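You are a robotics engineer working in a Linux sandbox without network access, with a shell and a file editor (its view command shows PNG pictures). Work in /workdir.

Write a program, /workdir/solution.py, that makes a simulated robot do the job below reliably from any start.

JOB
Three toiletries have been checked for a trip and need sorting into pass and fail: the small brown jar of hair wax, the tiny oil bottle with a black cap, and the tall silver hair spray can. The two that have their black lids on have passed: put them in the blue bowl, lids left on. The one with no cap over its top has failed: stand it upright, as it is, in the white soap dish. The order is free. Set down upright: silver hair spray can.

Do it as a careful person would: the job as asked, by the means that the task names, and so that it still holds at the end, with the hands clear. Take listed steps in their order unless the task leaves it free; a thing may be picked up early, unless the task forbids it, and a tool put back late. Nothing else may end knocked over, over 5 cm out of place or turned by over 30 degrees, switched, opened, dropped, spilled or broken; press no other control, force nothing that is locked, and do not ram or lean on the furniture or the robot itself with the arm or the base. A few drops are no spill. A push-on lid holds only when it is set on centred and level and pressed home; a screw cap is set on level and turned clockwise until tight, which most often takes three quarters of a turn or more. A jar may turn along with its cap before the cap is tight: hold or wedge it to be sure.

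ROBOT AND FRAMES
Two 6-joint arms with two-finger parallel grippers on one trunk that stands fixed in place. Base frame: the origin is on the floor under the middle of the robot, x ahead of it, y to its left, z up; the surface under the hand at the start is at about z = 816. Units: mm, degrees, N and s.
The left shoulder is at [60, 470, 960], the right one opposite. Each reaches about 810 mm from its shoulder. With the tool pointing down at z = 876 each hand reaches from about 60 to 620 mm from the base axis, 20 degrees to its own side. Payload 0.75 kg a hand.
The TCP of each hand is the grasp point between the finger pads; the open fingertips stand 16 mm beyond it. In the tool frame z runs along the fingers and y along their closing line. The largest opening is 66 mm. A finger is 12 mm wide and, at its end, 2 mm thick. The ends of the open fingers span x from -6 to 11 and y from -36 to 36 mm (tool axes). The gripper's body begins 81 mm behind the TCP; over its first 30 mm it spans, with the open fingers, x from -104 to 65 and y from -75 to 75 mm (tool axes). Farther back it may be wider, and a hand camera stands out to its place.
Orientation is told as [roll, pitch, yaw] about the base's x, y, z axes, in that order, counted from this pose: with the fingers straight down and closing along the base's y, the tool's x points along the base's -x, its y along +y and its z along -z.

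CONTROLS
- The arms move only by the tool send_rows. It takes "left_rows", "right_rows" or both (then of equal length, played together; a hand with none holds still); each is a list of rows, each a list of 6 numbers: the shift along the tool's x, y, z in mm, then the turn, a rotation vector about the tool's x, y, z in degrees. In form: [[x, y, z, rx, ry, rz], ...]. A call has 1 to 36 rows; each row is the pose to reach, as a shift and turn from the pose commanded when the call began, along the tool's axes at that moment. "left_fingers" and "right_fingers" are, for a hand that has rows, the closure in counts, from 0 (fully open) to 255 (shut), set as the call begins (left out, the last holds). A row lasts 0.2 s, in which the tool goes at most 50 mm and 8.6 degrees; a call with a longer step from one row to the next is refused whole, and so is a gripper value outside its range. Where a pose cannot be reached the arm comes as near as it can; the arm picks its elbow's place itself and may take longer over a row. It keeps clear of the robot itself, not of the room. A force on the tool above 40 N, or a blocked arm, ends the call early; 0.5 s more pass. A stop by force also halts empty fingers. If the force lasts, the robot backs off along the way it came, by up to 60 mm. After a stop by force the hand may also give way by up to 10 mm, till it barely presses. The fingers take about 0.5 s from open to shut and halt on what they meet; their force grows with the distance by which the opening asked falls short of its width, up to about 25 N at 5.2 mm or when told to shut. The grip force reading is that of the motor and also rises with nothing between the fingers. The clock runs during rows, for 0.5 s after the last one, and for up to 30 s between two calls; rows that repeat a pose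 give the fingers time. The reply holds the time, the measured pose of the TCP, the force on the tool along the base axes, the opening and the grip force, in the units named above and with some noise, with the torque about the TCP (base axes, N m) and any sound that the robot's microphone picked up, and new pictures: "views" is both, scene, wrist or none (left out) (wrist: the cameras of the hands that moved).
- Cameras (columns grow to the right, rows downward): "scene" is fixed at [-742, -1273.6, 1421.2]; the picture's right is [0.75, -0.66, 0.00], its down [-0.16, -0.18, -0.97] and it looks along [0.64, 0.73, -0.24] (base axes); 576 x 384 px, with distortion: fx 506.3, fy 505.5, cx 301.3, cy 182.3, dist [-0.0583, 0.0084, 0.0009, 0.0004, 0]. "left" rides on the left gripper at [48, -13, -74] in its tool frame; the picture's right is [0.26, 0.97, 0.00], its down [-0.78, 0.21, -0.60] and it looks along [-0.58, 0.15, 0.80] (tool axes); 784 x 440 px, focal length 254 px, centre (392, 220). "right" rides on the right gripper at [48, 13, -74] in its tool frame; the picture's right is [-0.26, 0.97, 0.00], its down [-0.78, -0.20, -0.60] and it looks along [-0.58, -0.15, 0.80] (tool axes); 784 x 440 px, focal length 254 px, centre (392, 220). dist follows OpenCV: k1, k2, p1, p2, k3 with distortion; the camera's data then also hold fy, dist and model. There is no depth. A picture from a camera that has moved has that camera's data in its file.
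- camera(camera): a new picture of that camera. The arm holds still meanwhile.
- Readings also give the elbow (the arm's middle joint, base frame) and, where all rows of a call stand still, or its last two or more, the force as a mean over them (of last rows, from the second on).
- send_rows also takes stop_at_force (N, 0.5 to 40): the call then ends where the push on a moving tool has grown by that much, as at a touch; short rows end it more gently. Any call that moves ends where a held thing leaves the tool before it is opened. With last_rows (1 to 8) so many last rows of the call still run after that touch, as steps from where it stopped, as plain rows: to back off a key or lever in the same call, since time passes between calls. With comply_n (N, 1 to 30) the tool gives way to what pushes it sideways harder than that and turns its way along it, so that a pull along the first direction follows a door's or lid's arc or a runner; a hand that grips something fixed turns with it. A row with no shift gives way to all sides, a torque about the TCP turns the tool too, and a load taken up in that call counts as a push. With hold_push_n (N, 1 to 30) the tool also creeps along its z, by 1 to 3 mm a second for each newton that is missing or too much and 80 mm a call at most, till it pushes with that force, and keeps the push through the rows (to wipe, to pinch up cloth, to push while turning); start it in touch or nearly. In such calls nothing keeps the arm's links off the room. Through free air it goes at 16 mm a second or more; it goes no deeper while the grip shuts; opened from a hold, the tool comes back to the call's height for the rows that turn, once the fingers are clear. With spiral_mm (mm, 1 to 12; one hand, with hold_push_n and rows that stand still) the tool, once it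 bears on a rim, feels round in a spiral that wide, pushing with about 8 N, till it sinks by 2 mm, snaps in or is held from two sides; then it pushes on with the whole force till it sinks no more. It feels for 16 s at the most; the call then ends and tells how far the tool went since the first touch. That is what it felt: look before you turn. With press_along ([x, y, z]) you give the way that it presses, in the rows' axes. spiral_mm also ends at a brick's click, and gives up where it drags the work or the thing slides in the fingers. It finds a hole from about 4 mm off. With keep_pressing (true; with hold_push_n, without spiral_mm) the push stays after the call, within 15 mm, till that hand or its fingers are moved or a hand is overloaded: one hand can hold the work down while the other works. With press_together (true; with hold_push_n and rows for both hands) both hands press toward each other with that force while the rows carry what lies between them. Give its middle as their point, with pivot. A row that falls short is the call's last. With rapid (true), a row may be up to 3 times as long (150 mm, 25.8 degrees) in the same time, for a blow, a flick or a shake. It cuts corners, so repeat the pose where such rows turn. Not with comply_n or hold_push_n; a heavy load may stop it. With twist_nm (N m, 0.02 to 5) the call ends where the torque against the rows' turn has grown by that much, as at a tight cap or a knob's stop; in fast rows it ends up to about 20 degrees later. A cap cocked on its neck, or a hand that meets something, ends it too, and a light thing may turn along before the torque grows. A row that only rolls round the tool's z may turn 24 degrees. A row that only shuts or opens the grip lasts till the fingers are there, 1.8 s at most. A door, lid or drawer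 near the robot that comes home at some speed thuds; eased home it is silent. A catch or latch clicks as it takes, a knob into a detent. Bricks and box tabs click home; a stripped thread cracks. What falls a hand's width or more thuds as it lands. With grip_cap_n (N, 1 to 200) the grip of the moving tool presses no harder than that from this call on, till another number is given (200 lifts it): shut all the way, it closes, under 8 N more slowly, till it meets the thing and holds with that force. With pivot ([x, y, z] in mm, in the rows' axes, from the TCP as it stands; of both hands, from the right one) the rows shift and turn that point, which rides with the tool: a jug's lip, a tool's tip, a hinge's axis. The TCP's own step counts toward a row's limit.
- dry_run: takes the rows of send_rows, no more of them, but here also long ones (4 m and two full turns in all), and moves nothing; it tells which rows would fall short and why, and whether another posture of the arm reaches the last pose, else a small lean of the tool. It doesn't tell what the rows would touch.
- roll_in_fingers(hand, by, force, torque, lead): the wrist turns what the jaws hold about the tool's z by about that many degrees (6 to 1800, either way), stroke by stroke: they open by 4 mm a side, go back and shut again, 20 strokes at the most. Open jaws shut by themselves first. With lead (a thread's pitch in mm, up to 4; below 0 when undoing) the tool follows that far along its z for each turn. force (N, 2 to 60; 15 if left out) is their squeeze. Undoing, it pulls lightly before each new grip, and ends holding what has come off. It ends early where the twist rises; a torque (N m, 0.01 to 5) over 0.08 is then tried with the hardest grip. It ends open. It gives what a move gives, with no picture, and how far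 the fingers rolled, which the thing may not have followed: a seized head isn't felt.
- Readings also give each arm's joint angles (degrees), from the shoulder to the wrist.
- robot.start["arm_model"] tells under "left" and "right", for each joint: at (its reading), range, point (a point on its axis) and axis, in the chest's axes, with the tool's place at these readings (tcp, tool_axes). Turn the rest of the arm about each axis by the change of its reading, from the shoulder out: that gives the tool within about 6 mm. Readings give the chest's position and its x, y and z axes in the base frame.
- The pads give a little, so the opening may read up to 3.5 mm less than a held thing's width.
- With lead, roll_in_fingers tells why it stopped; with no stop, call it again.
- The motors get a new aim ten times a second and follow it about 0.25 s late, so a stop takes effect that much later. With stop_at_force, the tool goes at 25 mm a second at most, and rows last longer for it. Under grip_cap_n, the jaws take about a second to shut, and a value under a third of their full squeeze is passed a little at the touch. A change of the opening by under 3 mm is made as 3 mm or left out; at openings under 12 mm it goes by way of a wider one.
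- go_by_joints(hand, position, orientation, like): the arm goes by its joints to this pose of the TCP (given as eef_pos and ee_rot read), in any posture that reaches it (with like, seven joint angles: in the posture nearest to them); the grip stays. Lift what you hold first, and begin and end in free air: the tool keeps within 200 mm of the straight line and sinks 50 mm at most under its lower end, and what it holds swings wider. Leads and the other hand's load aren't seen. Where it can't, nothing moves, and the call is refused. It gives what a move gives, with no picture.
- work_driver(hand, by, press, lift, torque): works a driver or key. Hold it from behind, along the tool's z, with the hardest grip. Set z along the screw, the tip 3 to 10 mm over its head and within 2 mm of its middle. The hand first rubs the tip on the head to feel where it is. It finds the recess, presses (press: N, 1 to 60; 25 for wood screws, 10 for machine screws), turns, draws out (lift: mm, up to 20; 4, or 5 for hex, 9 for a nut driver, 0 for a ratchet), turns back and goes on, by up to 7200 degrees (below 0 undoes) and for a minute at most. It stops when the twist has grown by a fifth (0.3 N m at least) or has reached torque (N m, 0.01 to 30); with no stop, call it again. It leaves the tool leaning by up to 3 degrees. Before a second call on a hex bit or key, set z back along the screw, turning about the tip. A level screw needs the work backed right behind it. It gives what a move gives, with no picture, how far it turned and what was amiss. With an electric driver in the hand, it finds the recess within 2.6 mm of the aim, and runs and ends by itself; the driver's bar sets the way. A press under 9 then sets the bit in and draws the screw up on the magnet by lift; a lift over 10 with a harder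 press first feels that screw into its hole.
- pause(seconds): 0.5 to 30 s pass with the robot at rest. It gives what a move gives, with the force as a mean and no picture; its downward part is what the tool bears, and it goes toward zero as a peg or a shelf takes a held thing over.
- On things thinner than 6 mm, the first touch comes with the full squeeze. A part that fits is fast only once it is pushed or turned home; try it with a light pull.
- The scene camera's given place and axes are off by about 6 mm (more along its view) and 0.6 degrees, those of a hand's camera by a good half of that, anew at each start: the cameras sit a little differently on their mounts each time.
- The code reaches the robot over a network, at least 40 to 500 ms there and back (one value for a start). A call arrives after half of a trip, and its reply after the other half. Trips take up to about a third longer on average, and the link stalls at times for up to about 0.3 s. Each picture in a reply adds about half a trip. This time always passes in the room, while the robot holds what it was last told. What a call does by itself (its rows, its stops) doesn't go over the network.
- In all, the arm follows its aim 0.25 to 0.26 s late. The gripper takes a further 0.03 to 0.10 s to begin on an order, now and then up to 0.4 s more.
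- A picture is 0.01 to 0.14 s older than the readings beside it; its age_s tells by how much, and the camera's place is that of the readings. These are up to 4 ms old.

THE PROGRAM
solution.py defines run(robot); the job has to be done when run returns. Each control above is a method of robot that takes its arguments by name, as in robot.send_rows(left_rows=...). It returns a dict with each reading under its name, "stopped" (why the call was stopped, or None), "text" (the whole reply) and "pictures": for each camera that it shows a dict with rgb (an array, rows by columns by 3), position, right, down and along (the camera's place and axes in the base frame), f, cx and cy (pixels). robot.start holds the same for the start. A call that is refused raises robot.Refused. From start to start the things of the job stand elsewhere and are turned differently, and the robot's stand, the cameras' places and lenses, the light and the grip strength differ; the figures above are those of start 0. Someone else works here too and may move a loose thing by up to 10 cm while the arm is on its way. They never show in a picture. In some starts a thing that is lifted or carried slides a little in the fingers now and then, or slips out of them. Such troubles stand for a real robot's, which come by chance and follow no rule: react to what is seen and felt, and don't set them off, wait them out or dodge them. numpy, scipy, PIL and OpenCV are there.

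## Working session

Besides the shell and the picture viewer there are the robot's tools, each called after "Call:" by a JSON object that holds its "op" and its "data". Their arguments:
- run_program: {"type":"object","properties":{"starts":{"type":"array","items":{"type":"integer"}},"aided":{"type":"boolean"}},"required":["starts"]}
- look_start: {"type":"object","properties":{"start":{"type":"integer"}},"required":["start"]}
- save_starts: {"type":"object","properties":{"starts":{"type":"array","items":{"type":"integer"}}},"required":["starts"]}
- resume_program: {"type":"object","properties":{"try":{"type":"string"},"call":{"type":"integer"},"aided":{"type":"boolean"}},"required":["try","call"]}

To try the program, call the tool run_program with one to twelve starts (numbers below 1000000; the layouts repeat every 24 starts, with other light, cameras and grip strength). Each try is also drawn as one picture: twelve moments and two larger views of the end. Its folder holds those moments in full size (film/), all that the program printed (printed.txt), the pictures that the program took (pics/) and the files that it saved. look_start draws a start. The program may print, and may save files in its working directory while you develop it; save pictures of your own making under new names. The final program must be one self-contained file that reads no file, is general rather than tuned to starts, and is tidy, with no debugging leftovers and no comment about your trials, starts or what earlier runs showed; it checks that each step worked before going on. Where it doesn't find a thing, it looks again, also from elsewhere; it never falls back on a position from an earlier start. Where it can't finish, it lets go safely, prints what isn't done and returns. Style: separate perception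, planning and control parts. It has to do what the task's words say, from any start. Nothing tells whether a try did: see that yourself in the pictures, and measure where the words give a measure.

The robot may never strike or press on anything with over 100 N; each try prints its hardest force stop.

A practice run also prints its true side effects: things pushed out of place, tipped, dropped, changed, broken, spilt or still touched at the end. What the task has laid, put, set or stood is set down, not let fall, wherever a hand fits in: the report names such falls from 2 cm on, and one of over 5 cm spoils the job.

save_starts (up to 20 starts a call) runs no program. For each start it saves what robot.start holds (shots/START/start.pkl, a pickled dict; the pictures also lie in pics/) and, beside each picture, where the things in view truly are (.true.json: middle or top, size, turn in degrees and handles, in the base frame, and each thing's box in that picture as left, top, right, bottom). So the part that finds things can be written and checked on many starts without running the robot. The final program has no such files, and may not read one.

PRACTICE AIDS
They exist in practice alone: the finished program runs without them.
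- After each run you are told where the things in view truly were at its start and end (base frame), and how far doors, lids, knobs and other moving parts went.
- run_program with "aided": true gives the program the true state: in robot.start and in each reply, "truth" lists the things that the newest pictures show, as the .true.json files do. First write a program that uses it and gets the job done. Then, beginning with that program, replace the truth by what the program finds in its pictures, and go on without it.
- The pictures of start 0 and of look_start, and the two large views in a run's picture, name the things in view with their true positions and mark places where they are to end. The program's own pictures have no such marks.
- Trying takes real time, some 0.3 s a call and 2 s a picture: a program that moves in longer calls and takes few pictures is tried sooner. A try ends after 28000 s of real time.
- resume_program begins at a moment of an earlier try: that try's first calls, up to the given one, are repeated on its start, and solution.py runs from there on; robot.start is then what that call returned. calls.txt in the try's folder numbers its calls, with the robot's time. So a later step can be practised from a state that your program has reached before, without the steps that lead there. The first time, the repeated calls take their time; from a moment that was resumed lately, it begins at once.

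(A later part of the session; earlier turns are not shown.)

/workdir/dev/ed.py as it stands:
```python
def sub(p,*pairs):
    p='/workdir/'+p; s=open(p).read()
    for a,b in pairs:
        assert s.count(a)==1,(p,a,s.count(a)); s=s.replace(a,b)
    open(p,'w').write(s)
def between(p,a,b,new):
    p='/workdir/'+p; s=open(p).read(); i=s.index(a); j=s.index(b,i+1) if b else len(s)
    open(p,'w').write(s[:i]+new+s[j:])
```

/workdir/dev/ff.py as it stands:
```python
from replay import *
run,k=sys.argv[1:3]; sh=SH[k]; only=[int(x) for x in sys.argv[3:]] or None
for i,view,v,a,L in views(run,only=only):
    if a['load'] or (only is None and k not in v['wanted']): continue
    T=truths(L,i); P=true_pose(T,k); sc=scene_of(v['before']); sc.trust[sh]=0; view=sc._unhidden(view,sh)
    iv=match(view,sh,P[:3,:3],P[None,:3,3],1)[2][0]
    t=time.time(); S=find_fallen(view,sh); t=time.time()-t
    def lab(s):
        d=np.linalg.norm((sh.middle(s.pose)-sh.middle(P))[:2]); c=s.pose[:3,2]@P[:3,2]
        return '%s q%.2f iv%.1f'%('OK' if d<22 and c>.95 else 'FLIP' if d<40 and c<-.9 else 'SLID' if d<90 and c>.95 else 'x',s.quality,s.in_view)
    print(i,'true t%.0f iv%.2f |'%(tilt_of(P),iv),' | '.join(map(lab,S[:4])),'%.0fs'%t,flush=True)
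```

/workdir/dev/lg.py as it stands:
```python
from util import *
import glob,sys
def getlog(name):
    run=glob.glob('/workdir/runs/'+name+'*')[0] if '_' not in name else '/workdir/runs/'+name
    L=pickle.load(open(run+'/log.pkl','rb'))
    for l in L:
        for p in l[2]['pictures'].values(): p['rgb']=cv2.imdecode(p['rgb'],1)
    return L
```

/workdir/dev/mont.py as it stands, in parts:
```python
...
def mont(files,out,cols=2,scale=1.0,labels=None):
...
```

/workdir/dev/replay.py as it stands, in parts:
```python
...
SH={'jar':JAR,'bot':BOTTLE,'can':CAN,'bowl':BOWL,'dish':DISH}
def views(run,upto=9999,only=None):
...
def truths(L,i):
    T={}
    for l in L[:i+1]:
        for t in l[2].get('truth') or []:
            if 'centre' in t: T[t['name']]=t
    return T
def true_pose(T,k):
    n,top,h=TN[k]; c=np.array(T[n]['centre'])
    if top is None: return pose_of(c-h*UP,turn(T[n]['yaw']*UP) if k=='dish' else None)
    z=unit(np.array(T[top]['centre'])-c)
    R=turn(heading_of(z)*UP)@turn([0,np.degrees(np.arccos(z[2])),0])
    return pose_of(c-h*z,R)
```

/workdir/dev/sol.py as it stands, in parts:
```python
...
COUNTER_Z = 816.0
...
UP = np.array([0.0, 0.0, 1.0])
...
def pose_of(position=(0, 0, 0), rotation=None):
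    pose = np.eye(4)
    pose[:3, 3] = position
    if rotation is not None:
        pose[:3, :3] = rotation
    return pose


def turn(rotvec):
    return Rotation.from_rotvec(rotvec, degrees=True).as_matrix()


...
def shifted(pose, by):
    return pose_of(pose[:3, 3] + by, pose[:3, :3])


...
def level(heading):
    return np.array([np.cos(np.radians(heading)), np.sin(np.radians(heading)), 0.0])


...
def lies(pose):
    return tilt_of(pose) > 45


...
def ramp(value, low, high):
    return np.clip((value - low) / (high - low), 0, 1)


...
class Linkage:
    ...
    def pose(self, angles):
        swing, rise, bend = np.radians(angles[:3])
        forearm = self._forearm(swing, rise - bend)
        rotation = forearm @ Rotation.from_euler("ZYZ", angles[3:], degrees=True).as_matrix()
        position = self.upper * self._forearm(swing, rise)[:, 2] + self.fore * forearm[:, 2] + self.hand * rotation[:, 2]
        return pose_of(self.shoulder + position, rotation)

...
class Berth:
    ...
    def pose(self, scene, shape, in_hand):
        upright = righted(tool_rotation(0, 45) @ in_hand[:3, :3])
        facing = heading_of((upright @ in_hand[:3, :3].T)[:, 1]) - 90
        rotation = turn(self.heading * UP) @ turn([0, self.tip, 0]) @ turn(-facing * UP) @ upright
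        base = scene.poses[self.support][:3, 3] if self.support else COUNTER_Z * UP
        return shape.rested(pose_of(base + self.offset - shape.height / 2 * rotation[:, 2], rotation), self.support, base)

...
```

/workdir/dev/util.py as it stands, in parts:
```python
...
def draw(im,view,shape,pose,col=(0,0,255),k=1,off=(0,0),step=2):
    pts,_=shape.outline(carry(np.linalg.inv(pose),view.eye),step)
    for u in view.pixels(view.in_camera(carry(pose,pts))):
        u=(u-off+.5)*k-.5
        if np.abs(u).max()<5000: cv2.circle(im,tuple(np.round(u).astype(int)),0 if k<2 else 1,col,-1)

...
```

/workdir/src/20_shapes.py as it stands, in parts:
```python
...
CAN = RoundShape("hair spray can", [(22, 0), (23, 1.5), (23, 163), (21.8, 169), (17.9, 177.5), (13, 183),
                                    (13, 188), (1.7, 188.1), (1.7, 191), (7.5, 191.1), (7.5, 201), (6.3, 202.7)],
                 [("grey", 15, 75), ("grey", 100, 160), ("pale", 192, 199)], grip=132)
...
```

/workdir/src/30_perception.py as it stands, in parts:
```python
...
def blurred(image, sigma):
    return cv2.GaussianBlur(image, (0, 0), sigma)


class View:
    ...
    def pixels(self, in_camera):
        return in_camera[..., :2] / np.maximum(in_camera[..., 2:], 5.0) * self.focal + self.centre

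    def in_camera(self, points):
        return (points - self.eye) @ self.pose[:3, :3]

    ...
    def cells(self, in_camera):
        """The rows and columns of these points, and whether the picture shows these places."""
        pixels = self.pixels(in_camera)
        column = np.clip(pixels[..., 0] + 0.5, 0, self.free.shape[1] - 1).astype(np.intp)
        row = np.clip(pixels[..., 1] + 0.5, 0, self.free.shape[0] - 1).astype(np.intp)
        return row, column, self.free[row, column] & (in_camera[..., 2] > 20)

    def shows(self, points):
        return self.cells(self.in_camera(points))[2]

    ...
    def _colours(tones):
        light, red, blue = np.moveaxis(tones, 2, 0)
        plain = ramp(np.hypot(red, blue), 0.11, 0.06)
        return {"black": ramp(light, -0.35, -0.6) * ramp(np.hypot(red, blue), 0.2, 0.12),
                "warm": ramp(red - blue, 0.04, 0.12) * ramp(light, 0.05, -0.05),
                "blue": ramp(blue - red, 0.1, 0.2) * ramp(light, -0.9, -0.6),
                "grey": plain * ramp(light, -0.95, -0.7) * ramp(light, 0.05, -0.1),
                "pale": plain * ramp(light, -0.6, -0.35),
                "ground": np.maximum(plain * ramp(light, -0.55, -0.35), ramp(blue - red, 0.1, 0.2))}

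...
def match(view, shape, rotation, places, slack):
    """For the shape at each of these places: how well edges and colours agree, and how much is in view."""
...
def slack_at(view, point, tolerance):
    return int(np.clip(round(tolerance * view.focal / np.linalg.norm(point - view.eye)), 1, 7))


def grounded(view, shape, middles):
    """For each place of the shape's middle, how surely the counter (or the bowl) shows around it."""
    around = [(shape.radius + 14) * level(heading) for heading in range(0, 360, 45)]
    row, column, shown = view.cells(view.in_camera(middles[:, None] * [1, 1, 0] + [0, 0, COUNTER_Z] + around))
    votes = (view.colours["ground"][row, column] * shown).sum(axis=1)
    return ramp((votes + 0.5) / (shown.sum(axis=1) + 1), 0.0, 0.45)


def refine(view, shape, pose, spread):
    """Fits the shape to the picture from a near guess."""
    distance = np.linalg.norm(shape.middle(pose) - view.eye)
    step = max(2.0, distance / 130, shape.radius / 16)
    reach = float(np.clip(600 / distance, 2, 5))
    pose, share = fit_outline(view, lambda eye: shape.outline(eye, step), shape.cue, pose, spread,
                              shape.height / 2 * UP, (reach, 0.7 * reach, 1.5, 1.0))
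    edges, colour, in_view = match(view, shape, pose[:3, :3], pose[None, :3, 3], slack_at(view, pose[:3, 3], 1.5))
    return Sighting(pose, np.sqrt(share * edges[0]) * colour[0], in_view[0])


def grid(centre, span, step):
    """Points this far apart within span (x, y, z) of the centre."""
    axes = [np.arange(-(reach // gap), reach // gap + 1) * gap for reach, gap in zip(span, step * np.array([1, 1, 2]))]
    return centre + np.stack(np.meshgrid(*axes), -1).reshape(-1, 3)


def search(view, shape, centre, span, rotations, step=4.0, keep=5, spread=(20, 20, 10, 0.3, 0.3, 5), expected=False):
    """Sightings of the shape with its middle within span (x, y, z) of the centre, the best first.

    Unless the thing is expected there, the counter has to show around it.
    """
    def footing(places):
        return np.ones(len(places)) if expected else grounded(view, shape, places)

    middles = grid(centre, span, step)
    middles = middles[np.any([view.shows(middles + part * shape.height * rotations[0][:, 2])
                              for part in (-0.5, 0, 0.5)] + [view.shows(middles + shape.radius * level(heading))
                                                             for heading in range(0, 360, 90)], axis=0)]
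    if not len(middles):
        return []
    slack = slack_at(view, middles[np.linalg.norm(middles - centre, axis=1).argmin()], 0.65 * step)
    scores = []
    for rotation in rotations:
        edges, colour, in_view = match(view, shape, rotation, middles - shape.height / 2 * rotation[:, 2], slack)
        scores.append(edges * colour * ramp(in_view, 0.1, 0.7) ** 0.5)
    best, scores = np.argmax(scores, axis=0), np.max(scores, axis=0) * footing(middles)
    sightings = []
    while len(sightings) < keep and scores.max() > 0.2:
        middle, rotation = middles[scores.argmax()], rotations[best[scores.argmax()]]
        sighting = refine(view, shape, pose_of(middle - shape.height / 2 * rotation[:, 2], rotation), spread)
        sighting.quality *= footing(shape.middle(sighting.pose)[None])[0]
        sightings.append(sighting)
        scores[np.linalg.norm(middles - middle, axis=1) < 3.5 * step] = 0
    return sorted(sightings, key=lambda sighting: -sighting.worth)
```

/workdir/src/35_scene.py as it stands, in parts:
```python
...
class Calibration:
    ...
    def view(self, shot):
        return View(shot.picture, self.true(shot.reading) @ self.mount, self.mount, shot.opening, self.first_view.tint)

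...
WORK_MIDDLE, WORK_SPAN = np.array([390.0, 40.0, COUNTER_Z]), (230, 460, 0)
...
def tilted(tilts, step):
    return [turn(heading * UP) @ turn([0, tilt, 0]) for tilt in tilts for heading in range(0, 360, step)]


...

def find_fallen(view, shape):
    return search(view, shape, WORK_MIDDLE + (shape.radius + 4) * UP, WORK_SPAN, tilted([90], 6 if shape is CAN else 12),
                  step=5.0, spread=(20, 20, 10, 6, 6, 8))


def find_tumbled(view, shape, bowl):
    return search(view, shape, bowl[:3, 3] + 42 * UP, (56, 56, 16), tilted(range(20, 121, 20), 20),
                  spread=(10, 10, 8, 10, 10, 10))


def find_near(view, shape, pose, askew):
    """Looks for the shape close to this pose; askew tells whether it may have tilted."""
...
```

View /workdir/view/a.png

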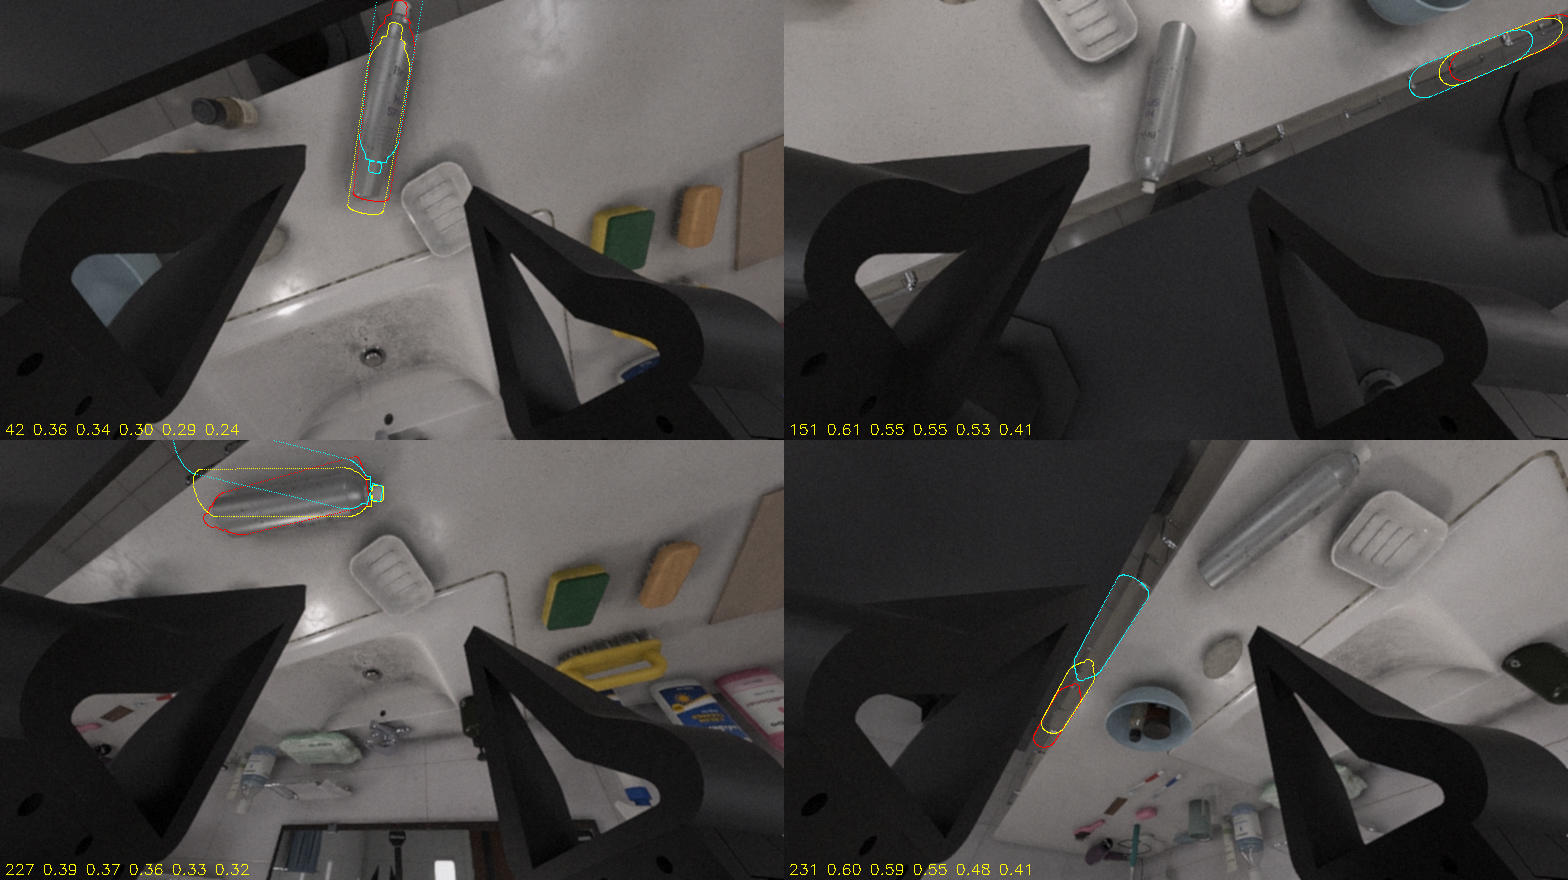

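```bash
cd /workdir/dev; python3 - <<'E'
from ed import *
between('src/30_perception.py','def grounded(','def refine(','''def grounded(view, shape, middles, rotation):
    """For each place of the shape's middle, how surely the counter (or the bowl) shows around it.

    A lying can must have it on both flanks.
    """
    def bare(offsets):
        row, column, shown = view.cells(view.in_camera(middles[:, None] * [1, 1, 0] + [0, 0, COUNTER_Z] + offsets))
        return ramp(((view.colours["ground"][row, column] * shown).sum(axis=1) + 0.5) / (shown.sum(axis=1) + 1), 0.0, 0.45)

    if shape is CAN and lies(rotation):
        axis = rotation[:, 2]
        return np.min([bare([along * axis + side * out * np.cross(axis, UP) for along in (-50, 0, 50) for out in (45, 65)])
                       for side in (-1, 1)], axis=0)
    return bare([(shape.radius + 14) * level(heading) for heading in range(0, 360, 45)])


''')
between('src/30_perception.py','def search(',None,'''def search(view, shape, centre, span, rotations, step=4.0, keep=5, spread=(20, 20, 10, 0.3, 0.3, 5), expected=False):
    """Sightings of the shape with its middle within span (x, y, z) of the centre, the best first.

    Unless the thing is expected there, the counter has to show around it.
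    """
    def footing(places, rotation):
        return np.ones(len(places)) if expected else grounded(view, shape, places, rotation)

    middles = grid(centre, span, step)
    middles = middles[np.any([view.shows(middles + part * shape.height * rotations[0][:, 2])
                              for part in (-0.5, 0, 0.5)] + [view.shows(middles + shape.radius * level(heading))
                                                             for heading in range(0, 360, 90)], axis=0)]
    if not len(middles):
        return []
    slack = slack_at(view, middles[np.linalg.norm(middles - centre, axis=1).argmin()], 0.65 * step)
    scores = []
    for rotation in rotations:
        edges, colour, in_view = match(view, shape, rotation, middles - shape.height / 2 * rotation[:, 2], slack)
        scores.append(edges * colour * ramp(in_view, 0.1, 0.7) ** 0.5 * footing(middles, rotation))
    best, scores = np.argmax(scores, axis=0), np.max(scores, axis=0)
    sightings = []
    while len(sightings) < keep and scores.max() > 0.2:
        middle, rotation = middles[scores.argmax()], rotations[best[scores.argmax()]]
        sighting = refine(view, shape, pose_of(middle - shape.height / 2 * rotation[:, 2], rotation), spread)
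        if lies(rotation) and not expected:
            sighting = end_for_end(view, shape, sighting.pose, spread)
        sighting.quality *= footing(shape.middle(sighting.pose)[None], rotation)[0]
        sightings.append(sighting)
        scores[np.linalg.norm(middles - middle, axis=1) < 3.5 * step] = 0
    return sorted(sightings, key=lambda sighting: -sighting.worth)
''')
sub('src/30_perception.py',('''def grid(centre''','''def end_for_end(view, shape, pose, spread):
    """The best fit of a lying thing along the line of this pose, with its top at either end."""
    middles, sightings = shape.middle(pose) + np.arange(-0.5, 0.5, 0.01)[:, None] * shape.height * pose[:3, 2], []
    for rotation in (pose[:3, :3], pose[:3, :3] @ turn([180, 0, 0])):
        places = middles - shape.height / 2 * rotation[:, 2]
        edges, colour, in_view = match(view, shape, rotation, places, slack_at(view, pose[:3, 3], 2.0))
        sightings.append(refine(view, shape, pose_of(places[np.argmax(edges * colour * in_view)], rotation), spread))
    return max(sightings, key=lambda sighting: sighting.quality * sighting.in_view)


def grid(centre'''))
E
python3 build.py; python3 ff.py 012_start240 can 29 32 35 37 42 84 148 151 166 168 170 172 174 176 178 180 227 229 231 234 236 239
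```

```text
29 true t90 iv0.39 | x q0.45 iv0.7 | x q0.45 iv0.7 | x q0.44 iv0.7 | OK q0.56 iv0.4 7s
32 true t90 iv0.50 | FLIP q0.67 iv0.6 | FLIP q0.66 iv0.6 | FLIP q0.57 iv0.6 | FLIP q0.58 iv0.6 5s
35 true t90 iv0.51 | FLIP q0.42 iv0.6 | OK q0.42 iv0.5 | x q0.34 iv1.0 | x q0.34 iv1.0 7s
37 true t90 iv0.53 | FLIP q0.47 iv0.7 | x q0.41 iv0.7 | x q0.34 iv1.0 | x q0.39 iv0.5 7s
42 true t90 iv0.91 | OK q0.46 iv0.9 | OK q0.43 iv0.9 | OK q0.38 iv0.9 | OK q0.36 iv0.9 7s
84 true t90 iv0.86 | OK q0.69 iv0.8 | OK q0.69 iv0.8 | OK q0.69 iv0.8 | OK q0.69 iv0.8 6s
148 true t90 iv1.00 | OK q0.74 iv1.0 | OK q0.73 iv1.0 | FLIP q0.55 iv1.0 | OK q0.49 iv1.0 8s
151 true t90 iv1.00 | OK q0.45 iv1.0 | OK q0.45 iv1.0 | SLID q0.36 iv0.9 | FLIP q0.35 iv1.0 6s
166 true t90 iv0.66 | FLIP q0.43 iv1.0 | FLIP q0.42 iv0.8 | FLIP q0.42 iv1.0 | FLIP q0.37 iv1.0 7s
168 true t90 iv0.36 | x q0.37 iv1.0 | x q0.35 iv1.0 | x q0.36 iv0.6 | x q0.32 iv1.0 6s
170 true t90 iv0.53 | FLIP q0.52 iv0.6 | FLIP q0.50 iv0.7 | FLIP q0.40 iv0.5 | FLIP q0.38 iv0.6 7s
172 true t90 iv1.00 | OK q0.60 iv1.0 | SLID q0.35 iv1.0 | FLIP q0.33 iv1.0 | OK q0.33 iv1.0 7s
174 true t90 iv0.42 | OK q0.65 iv0.4 | x q0.37 iv1.0 | FLIP q0.39 iv0.5 | x q0.37 iv0.5 6s
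176 true t90 iv0.64 | FLIP q0.53 iv0.8 | FLIP q0.46 iv0.8 | FLIP q0.45 iv0.8 | FLIP q0.43 iv1.0 7s
178 true t90 iv1.00 | OK q0.63 iv1.0 | x q0.59 iv0.6 | OK q0.39 iv1.0 | SLID q0.36 iv1.0 7s
180 true t90 iv0.93 | OK q0.66 iv1.0 | x q0.38 iv0.6 | FLIP q0.34 iv1.0 | x q0.39 iv0.5 6s
227 true t90 iv1.00 | FLIP q0.40 iv1.0 | x q0.37 iv0.8 | OK q0.36 iv1.0 | FLIP q0.32 iv1.0 7s
229 true t90 iv1.00 | OK q0.37 iv1.0 | OK q0.36 iv1.0 | x q0.29 iv1.0 | x q0.11 iv0.8 6s
231 true t90 iv0.96 | x q0.61 iv1.0 | x q0.58 iv1.0 | x q0.57 iv1.0 | OK q0.44 iv1.0 6s
234 true t90 iv1.00 | OK q0.65 iv1.0 | OK q0.62 iv1.0 | FLIP q0.59 iv1.0 | OK q0.51 iv1.0 6s
236 true t90 iv1.00 | FLIP q0.68 iv1.0 | FLIP q0.68 iv1.0 | OK q0.65 iv1.0 | OK q0.62 iv1.0 7s
239 true t90 iv1.00 | OK q0.65 iv1.0 | OK q0.64 iv1.0 | OK q0.45 iv1.0 | OK q0.45 iv1.0 6s
```

```bash
cd /workdir/dev; cat > zc.py <<'E'
from replay import *
run,k=sys.argv[1:3]; sh=SH[k]; only=[int(x) for x in sys.argv[3:]]; ims=[]
def slopes(t,s):
    sm=blurred(t,s); return np.stack([cv2.Sobel(sm,-1,a,1-a,scale=1/8) for a in (1,0)])
for i,view,v,a,L in views(run,only=only):
    P=true_pose(truths(L,i),k)
    Q=max((refine(view,sh,shifted(P,d),(10,10,4,2,2,3)) for d in grid(np.zeros(3),(12,12,0),6.0)),key=lambda s:s.quality)
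    c=np.clip(view.pixels(view.in_camera(sh.middle(Q.pose))).astype(int)-[100,100],0,[584,240]); cut=lambda im:cv2.resize(im[c[1]:c[1]+200,c[0]:c[0]+200],None,fx=2,fy=2,interpolation=cv2.INTER_CUBIC)
    im=cut(view.rgb[...,::-1]); draw(im,view,sh,Q.pose,(0,0,255),2,c,5); 
    f,b=slopes(view.tones,1.1),slopes(view.tones,3.0); n=lambda x:np.sqrt((x**2).sum((0,3)))
    s1=np.maximum(n(f)-n(b),0)/.011; s2=np.minimum(n(f),n(f-b))/.011
    g=lambda s:cv2.cvtColor(cut((255*s*s/(1+s*s)).astype(np.uint8)),cv2.COLOR_GRAY2BGR)
    ims+=[cut(view.rgb[...,::-1]),im,g(s1),g(s2)]; print(i,Q.quality,(Q.pose-P)[:3,3])
mont(ims,'/workdir/view/a.png',4,1)
E
python3 zc.py 012_start240 can 151 227 229
```

```text
151 0.6158678864994872 [ 6.3  2.6 -3.9]
227 0.6306747043909123 [ 6.3  4.7 -4.3]
229 0.5713135117044568 [ 6.8  5.2 -3.7]
```

View /workdir/view/a.png

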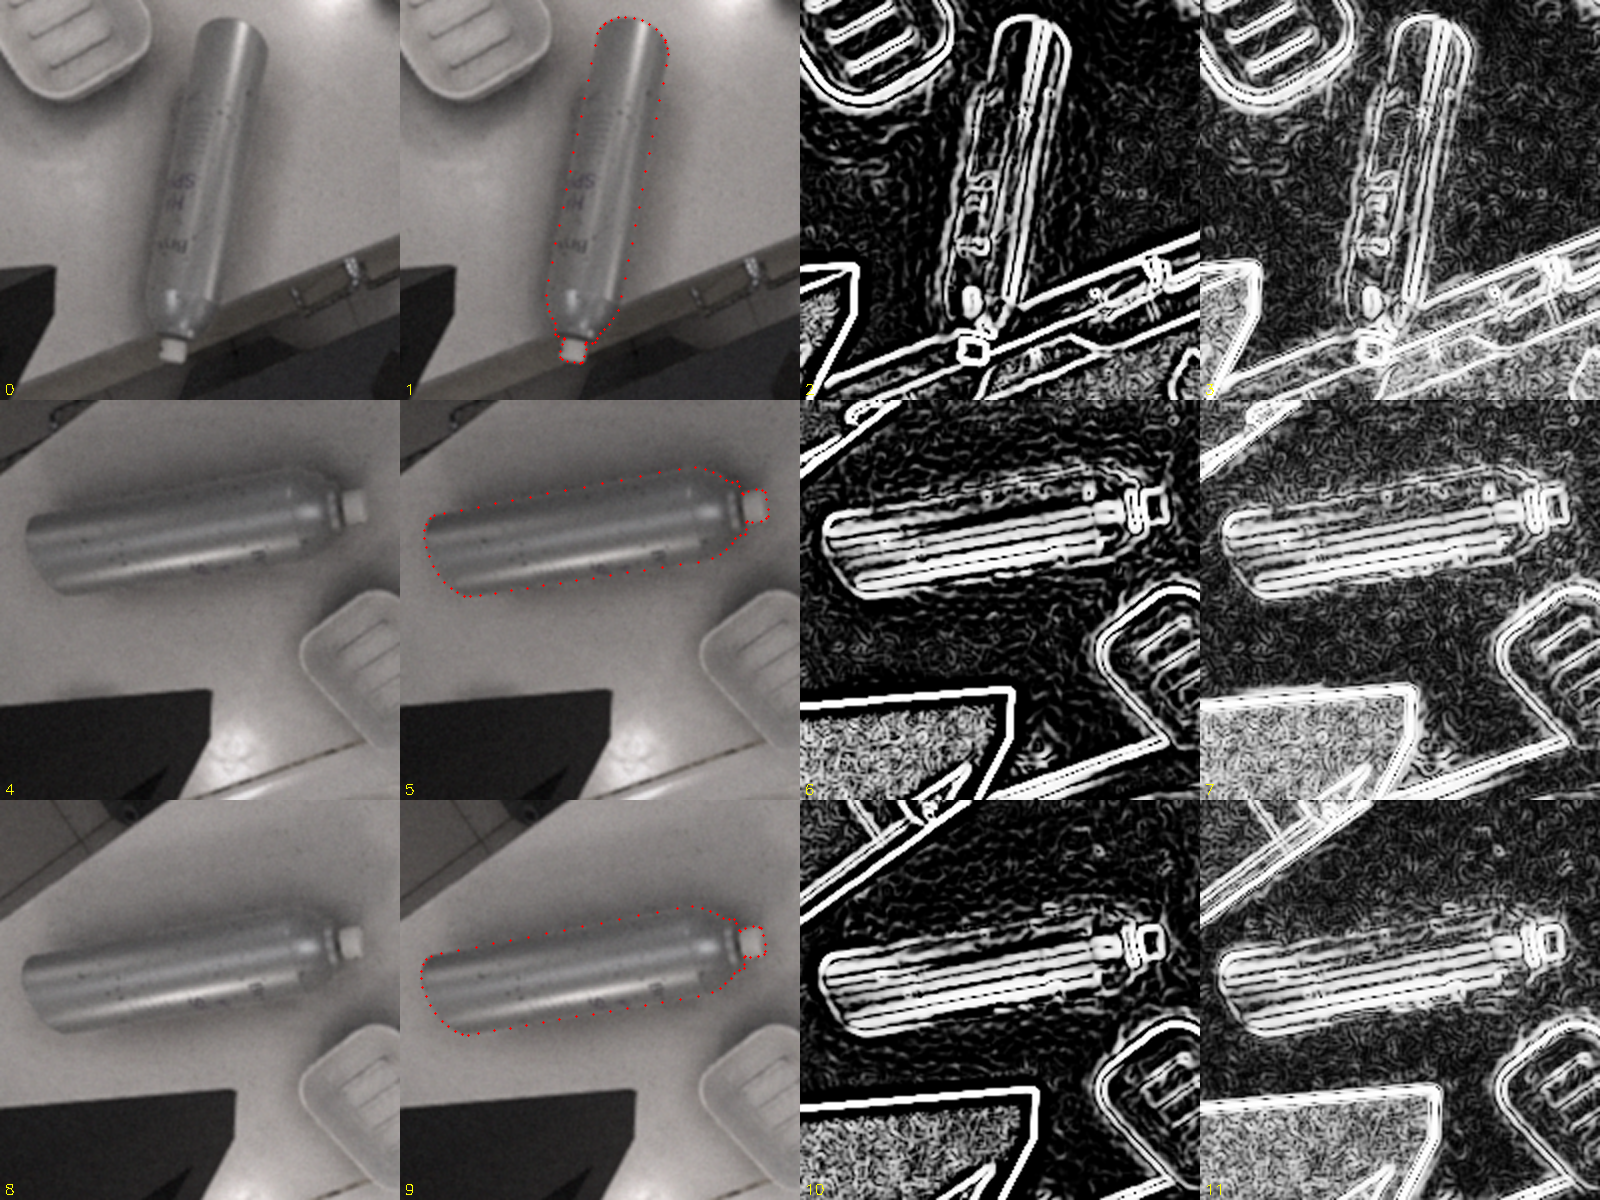

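```bash
cd /workdir/dev; python3 - <<'E'
from ed import *
between('src/30_perception.py','def end_for_end(','def grid(','')
between('src/30_perception.py','def search(',None,'''def guesses(view, shape, centre, span, rotations, step, keep, expected=False):
    """The likeliest poses of the shape with its middle within span (x, y, z) of the centre.

    Unless the thing is expected there, the counter has to show around it.
    """
    middles = grid(centre, span, step)
    middles = middles[np.any([view.shows(middles + part * shape.height * rotations[0][:, 2])
                              for part in (-0.5, 0, 0.5)] + [view.shows(middles + shape.radius * level(heading))
                                                             for heading in range(0, 360, 90)], axis=0)]
    if not len(middles):
        return []
    slack = slack_at(view, middles[np.linalg.norm(middles - centre, axis=1).argmin()], 0.65 * step)
    scores = []
    for rotation in rotations:
        edges, colour, in_view = match(view, shape, rotation, middles - shape.height / 2 * rotation[:, 2], slack)
        footing = 1.0 if expected else grounded(view, shape, middles, rotation)
        scores.append(edges * colour * ramp(in_view, 0.1, 0.7) ** 0.5 * footing)
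    best, scores = np.argmax(scores, axis=0), np.max(scores, axis=0)
    poses = []
    while len(poses) < keep and scores.max() > 0.2:
        middle, rotation = middles[scores.argmax()], rotations[best[scores.argmax()]]
        poses.append(pose_of(middle - shape.height / 2 * rotation[:, 2], rotation))
        scores[np.linalg.norm(middles - middle, axis=1) < max(3.5 * step, 0.4 * shape.height * (step > 4))] = 0
    return poses


def search(view, shape, centre, span, rotations, step=4.0, keep=5, spread=(20, 20, 10, 0.3, 0.3, 5), expected=False):
    """Sightings fitted from the likeliest poses, the best first."""
    sightings = [refine(view, shape, pose, spread) for pose in guesses(view, shape, centre, span, rotations, step, keep, expected)]
    for sighting in [] if expected else sightings:
        sighting.quality *= grounded(view, shape, shape.middle(sighting.pose)[None], sighting.pose[:3, :3])[0]
    return sorted(sightings, key=lambda sighting: -sighting.worth)
''')
sub('src/30_perception.py',('''        return {"black"''','''        bluish = ramp(blue - red, 0.1, 0.2) * ramp(light, -0.9, -0.6)
        return {"black"'''),('''"blue": ramp(blue - red, 0.1, 0.2) * ramp(light, -0.9, -0.6),''','"blue": bluish,'),
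('ramp(light, -0.55, -0.35), ramp(blue - red, 0.1, 0.2))}','ramp(light, -0.55, -0.35), bluish)}'))
between('src/35_scene.py','def find_fallen(','def find_tumbled','''def find_fallen(view, shape):
    """First the places where the shape may lie; at each of them then a finer search, with its top at either end."""
    sightings = []
    for pose in guesses(view, shape, WORK_MIDDLE + shape.radius * UP, WORK_SPAN, tilted([90], 10), 6.0, 3):
        rotations = [turn((back + yaw) * UP) @ pose[:3, :3] for back in (0, 180) for yaw in range(-10, 11, 2)]
        sightings += search(view, shape, shape.middle(pose), (0.3 * shape.height, 0.3 * shape.height, 6), rotations,
                            step=3.0, keep=3, spread=(6, 6, 4, 2, 2, 2))
    return sorted(sightings, key=lambda sighting: -sighting.worth)


''')
E
python3 build.py; sed -i 's/S\[:4\]/[S[0]]+[s for s in S[1:] if lab(s)[:2]!=lab(S[0])[:2]][:2] if S else []/' ff.py; python3 ff.py 012_start240 can 29 32 35 37 42 84 148 151 166 168 170 172 174 176 178 180 227 229 231 234 236 239
```

```text
29 true t90 iv0.39 | x q0.43 iv0.7 | OK q0.55 iv0.4 | FLIP q0.40 iv0.5 6s
32 true t90 iv0.50 | FLIP q0.58 iv0.6 | x q0.50 iv0.5 | SLID q0.46 iv0.6 5s
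35 true t90 iv0.51 | FLIP q0.43 iv0.6 | x q0.35 iv1.0 | x q0.35 iv0.7 5s
37 true t90 iv0.53 | OK q0.54 iv0.5 | x q0.41 iv0.8 | x q0.38 iv0.8 6s
42 true t90 iv0.91 | OK q0.52 iv0.9 | FLIP q0.31 iv0.8 | FLIP q0.31 iv0.8 5s
84 true t90 iv0.86 | OK q0.69 iv0.8 | x q0.44 iv0.5 | x q0.44 iv0.5 5s
148 true t90 iv1.00 | OK q0.74 iv1.0 | FLIP q0.54 iv1.0 | x q0.42 iv1.0 6s
151 true t90 iv1.00 | OK q0.62 iv1.0 | SLID q0.37 iv0.8 | FLIP q0.37 iv1.0 6s
166 true t90 iv0.66 | OK q0.57 iv0.7 | FLIP q0.49 iv0.8 | FLIP q0.48 iv0.7 6s
168 true t90 iv0.36 | x q0.38 iv1.0 5s
170 true t90 iv0.53 | FLIP q0.53 iv0.6 | x q0.41 iv0.6 | x q0.39 iv0.6 6s
172 true t90 iv1.00 | OK q0.49 iv1.0 | x q0.57 iv0.4 | x q0.51 iv0.5 5s
174 true t90 iv0.42 | OK q0.64 iv0.4 | FLIP q0.43 iv0.5 | x q0.34 iv0.8 5s
176 true t90 iv0.64 | OK q0.59 iv0.7 | FLIP q0.52 iv0.8 | FLIP q0.49 iv0.7 6s
178 true t90 iv1.00 | OK q0.62 iv1.0 | x q0.59 iv0.6 | x q0.58 iv0.6 5s
180 true t90 iv0.93 | OK q0.66 iv1.0 | FLIP q0.37 iv0.7 | x q0.37 iv0.7 5s
227 true t90 iv1.00 | OK q0.63 iv1.0 | x q0.45 iv0.6 | x q0.43 iv0.6 5s
229 true t90 iv1.00 | OK q0.60 iv1.0 | x q0.48 iv0.5 | x q0.46 iv0.6 5s
231 true t90 iv0.96 | OK q0.67 iv1.0 | x q0.60 iv1.0 | x q0.55 iv1.0 5s
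234 true t90 iv1.00 | OK q0.71 iv1.0 | x q0.32 iv0.7 | x q0.35 iv0.4 5s
236 true t90 iv1.00 | OK q0.67 iv1.0 | x q0.38 iv1.0 | x q0.38 iv1.0 5s
239 true t90 iv1.00 | OK q0.66 iv1.0 | x q0.38 iv0.6 | x q0.36 iv0.7 5s
```

```bash
cd /workdir; for r in runs/00[7-9]* runs/01*; do grep -h -E "look \['dish'\].*held" $r/notes.txt | sed -E 's/.*look [^ ]* //' | grep -o -E "dish\?? \[[^]]*\] t[0-9]+ [0-9.]+" | awk '{printf "%s ", ($1=="dish"?"ok":"MISS")}'; echo -n "| "; done; echo
```

```text
ok | ok ok ok | | ok ok ok | ok ok ok | ok ok ok | ok ok ok | ok ok ok | | | | | | | | | | ok ok ok ok | ok ok ok ok | ok ok ok ok | ok ok ok ok | ok ok | ok ok | ok ok | ok ok | ok ok | ok ok | ok ok | ok ok | ok | ok ok | ok ok | ok ok ok | 
```

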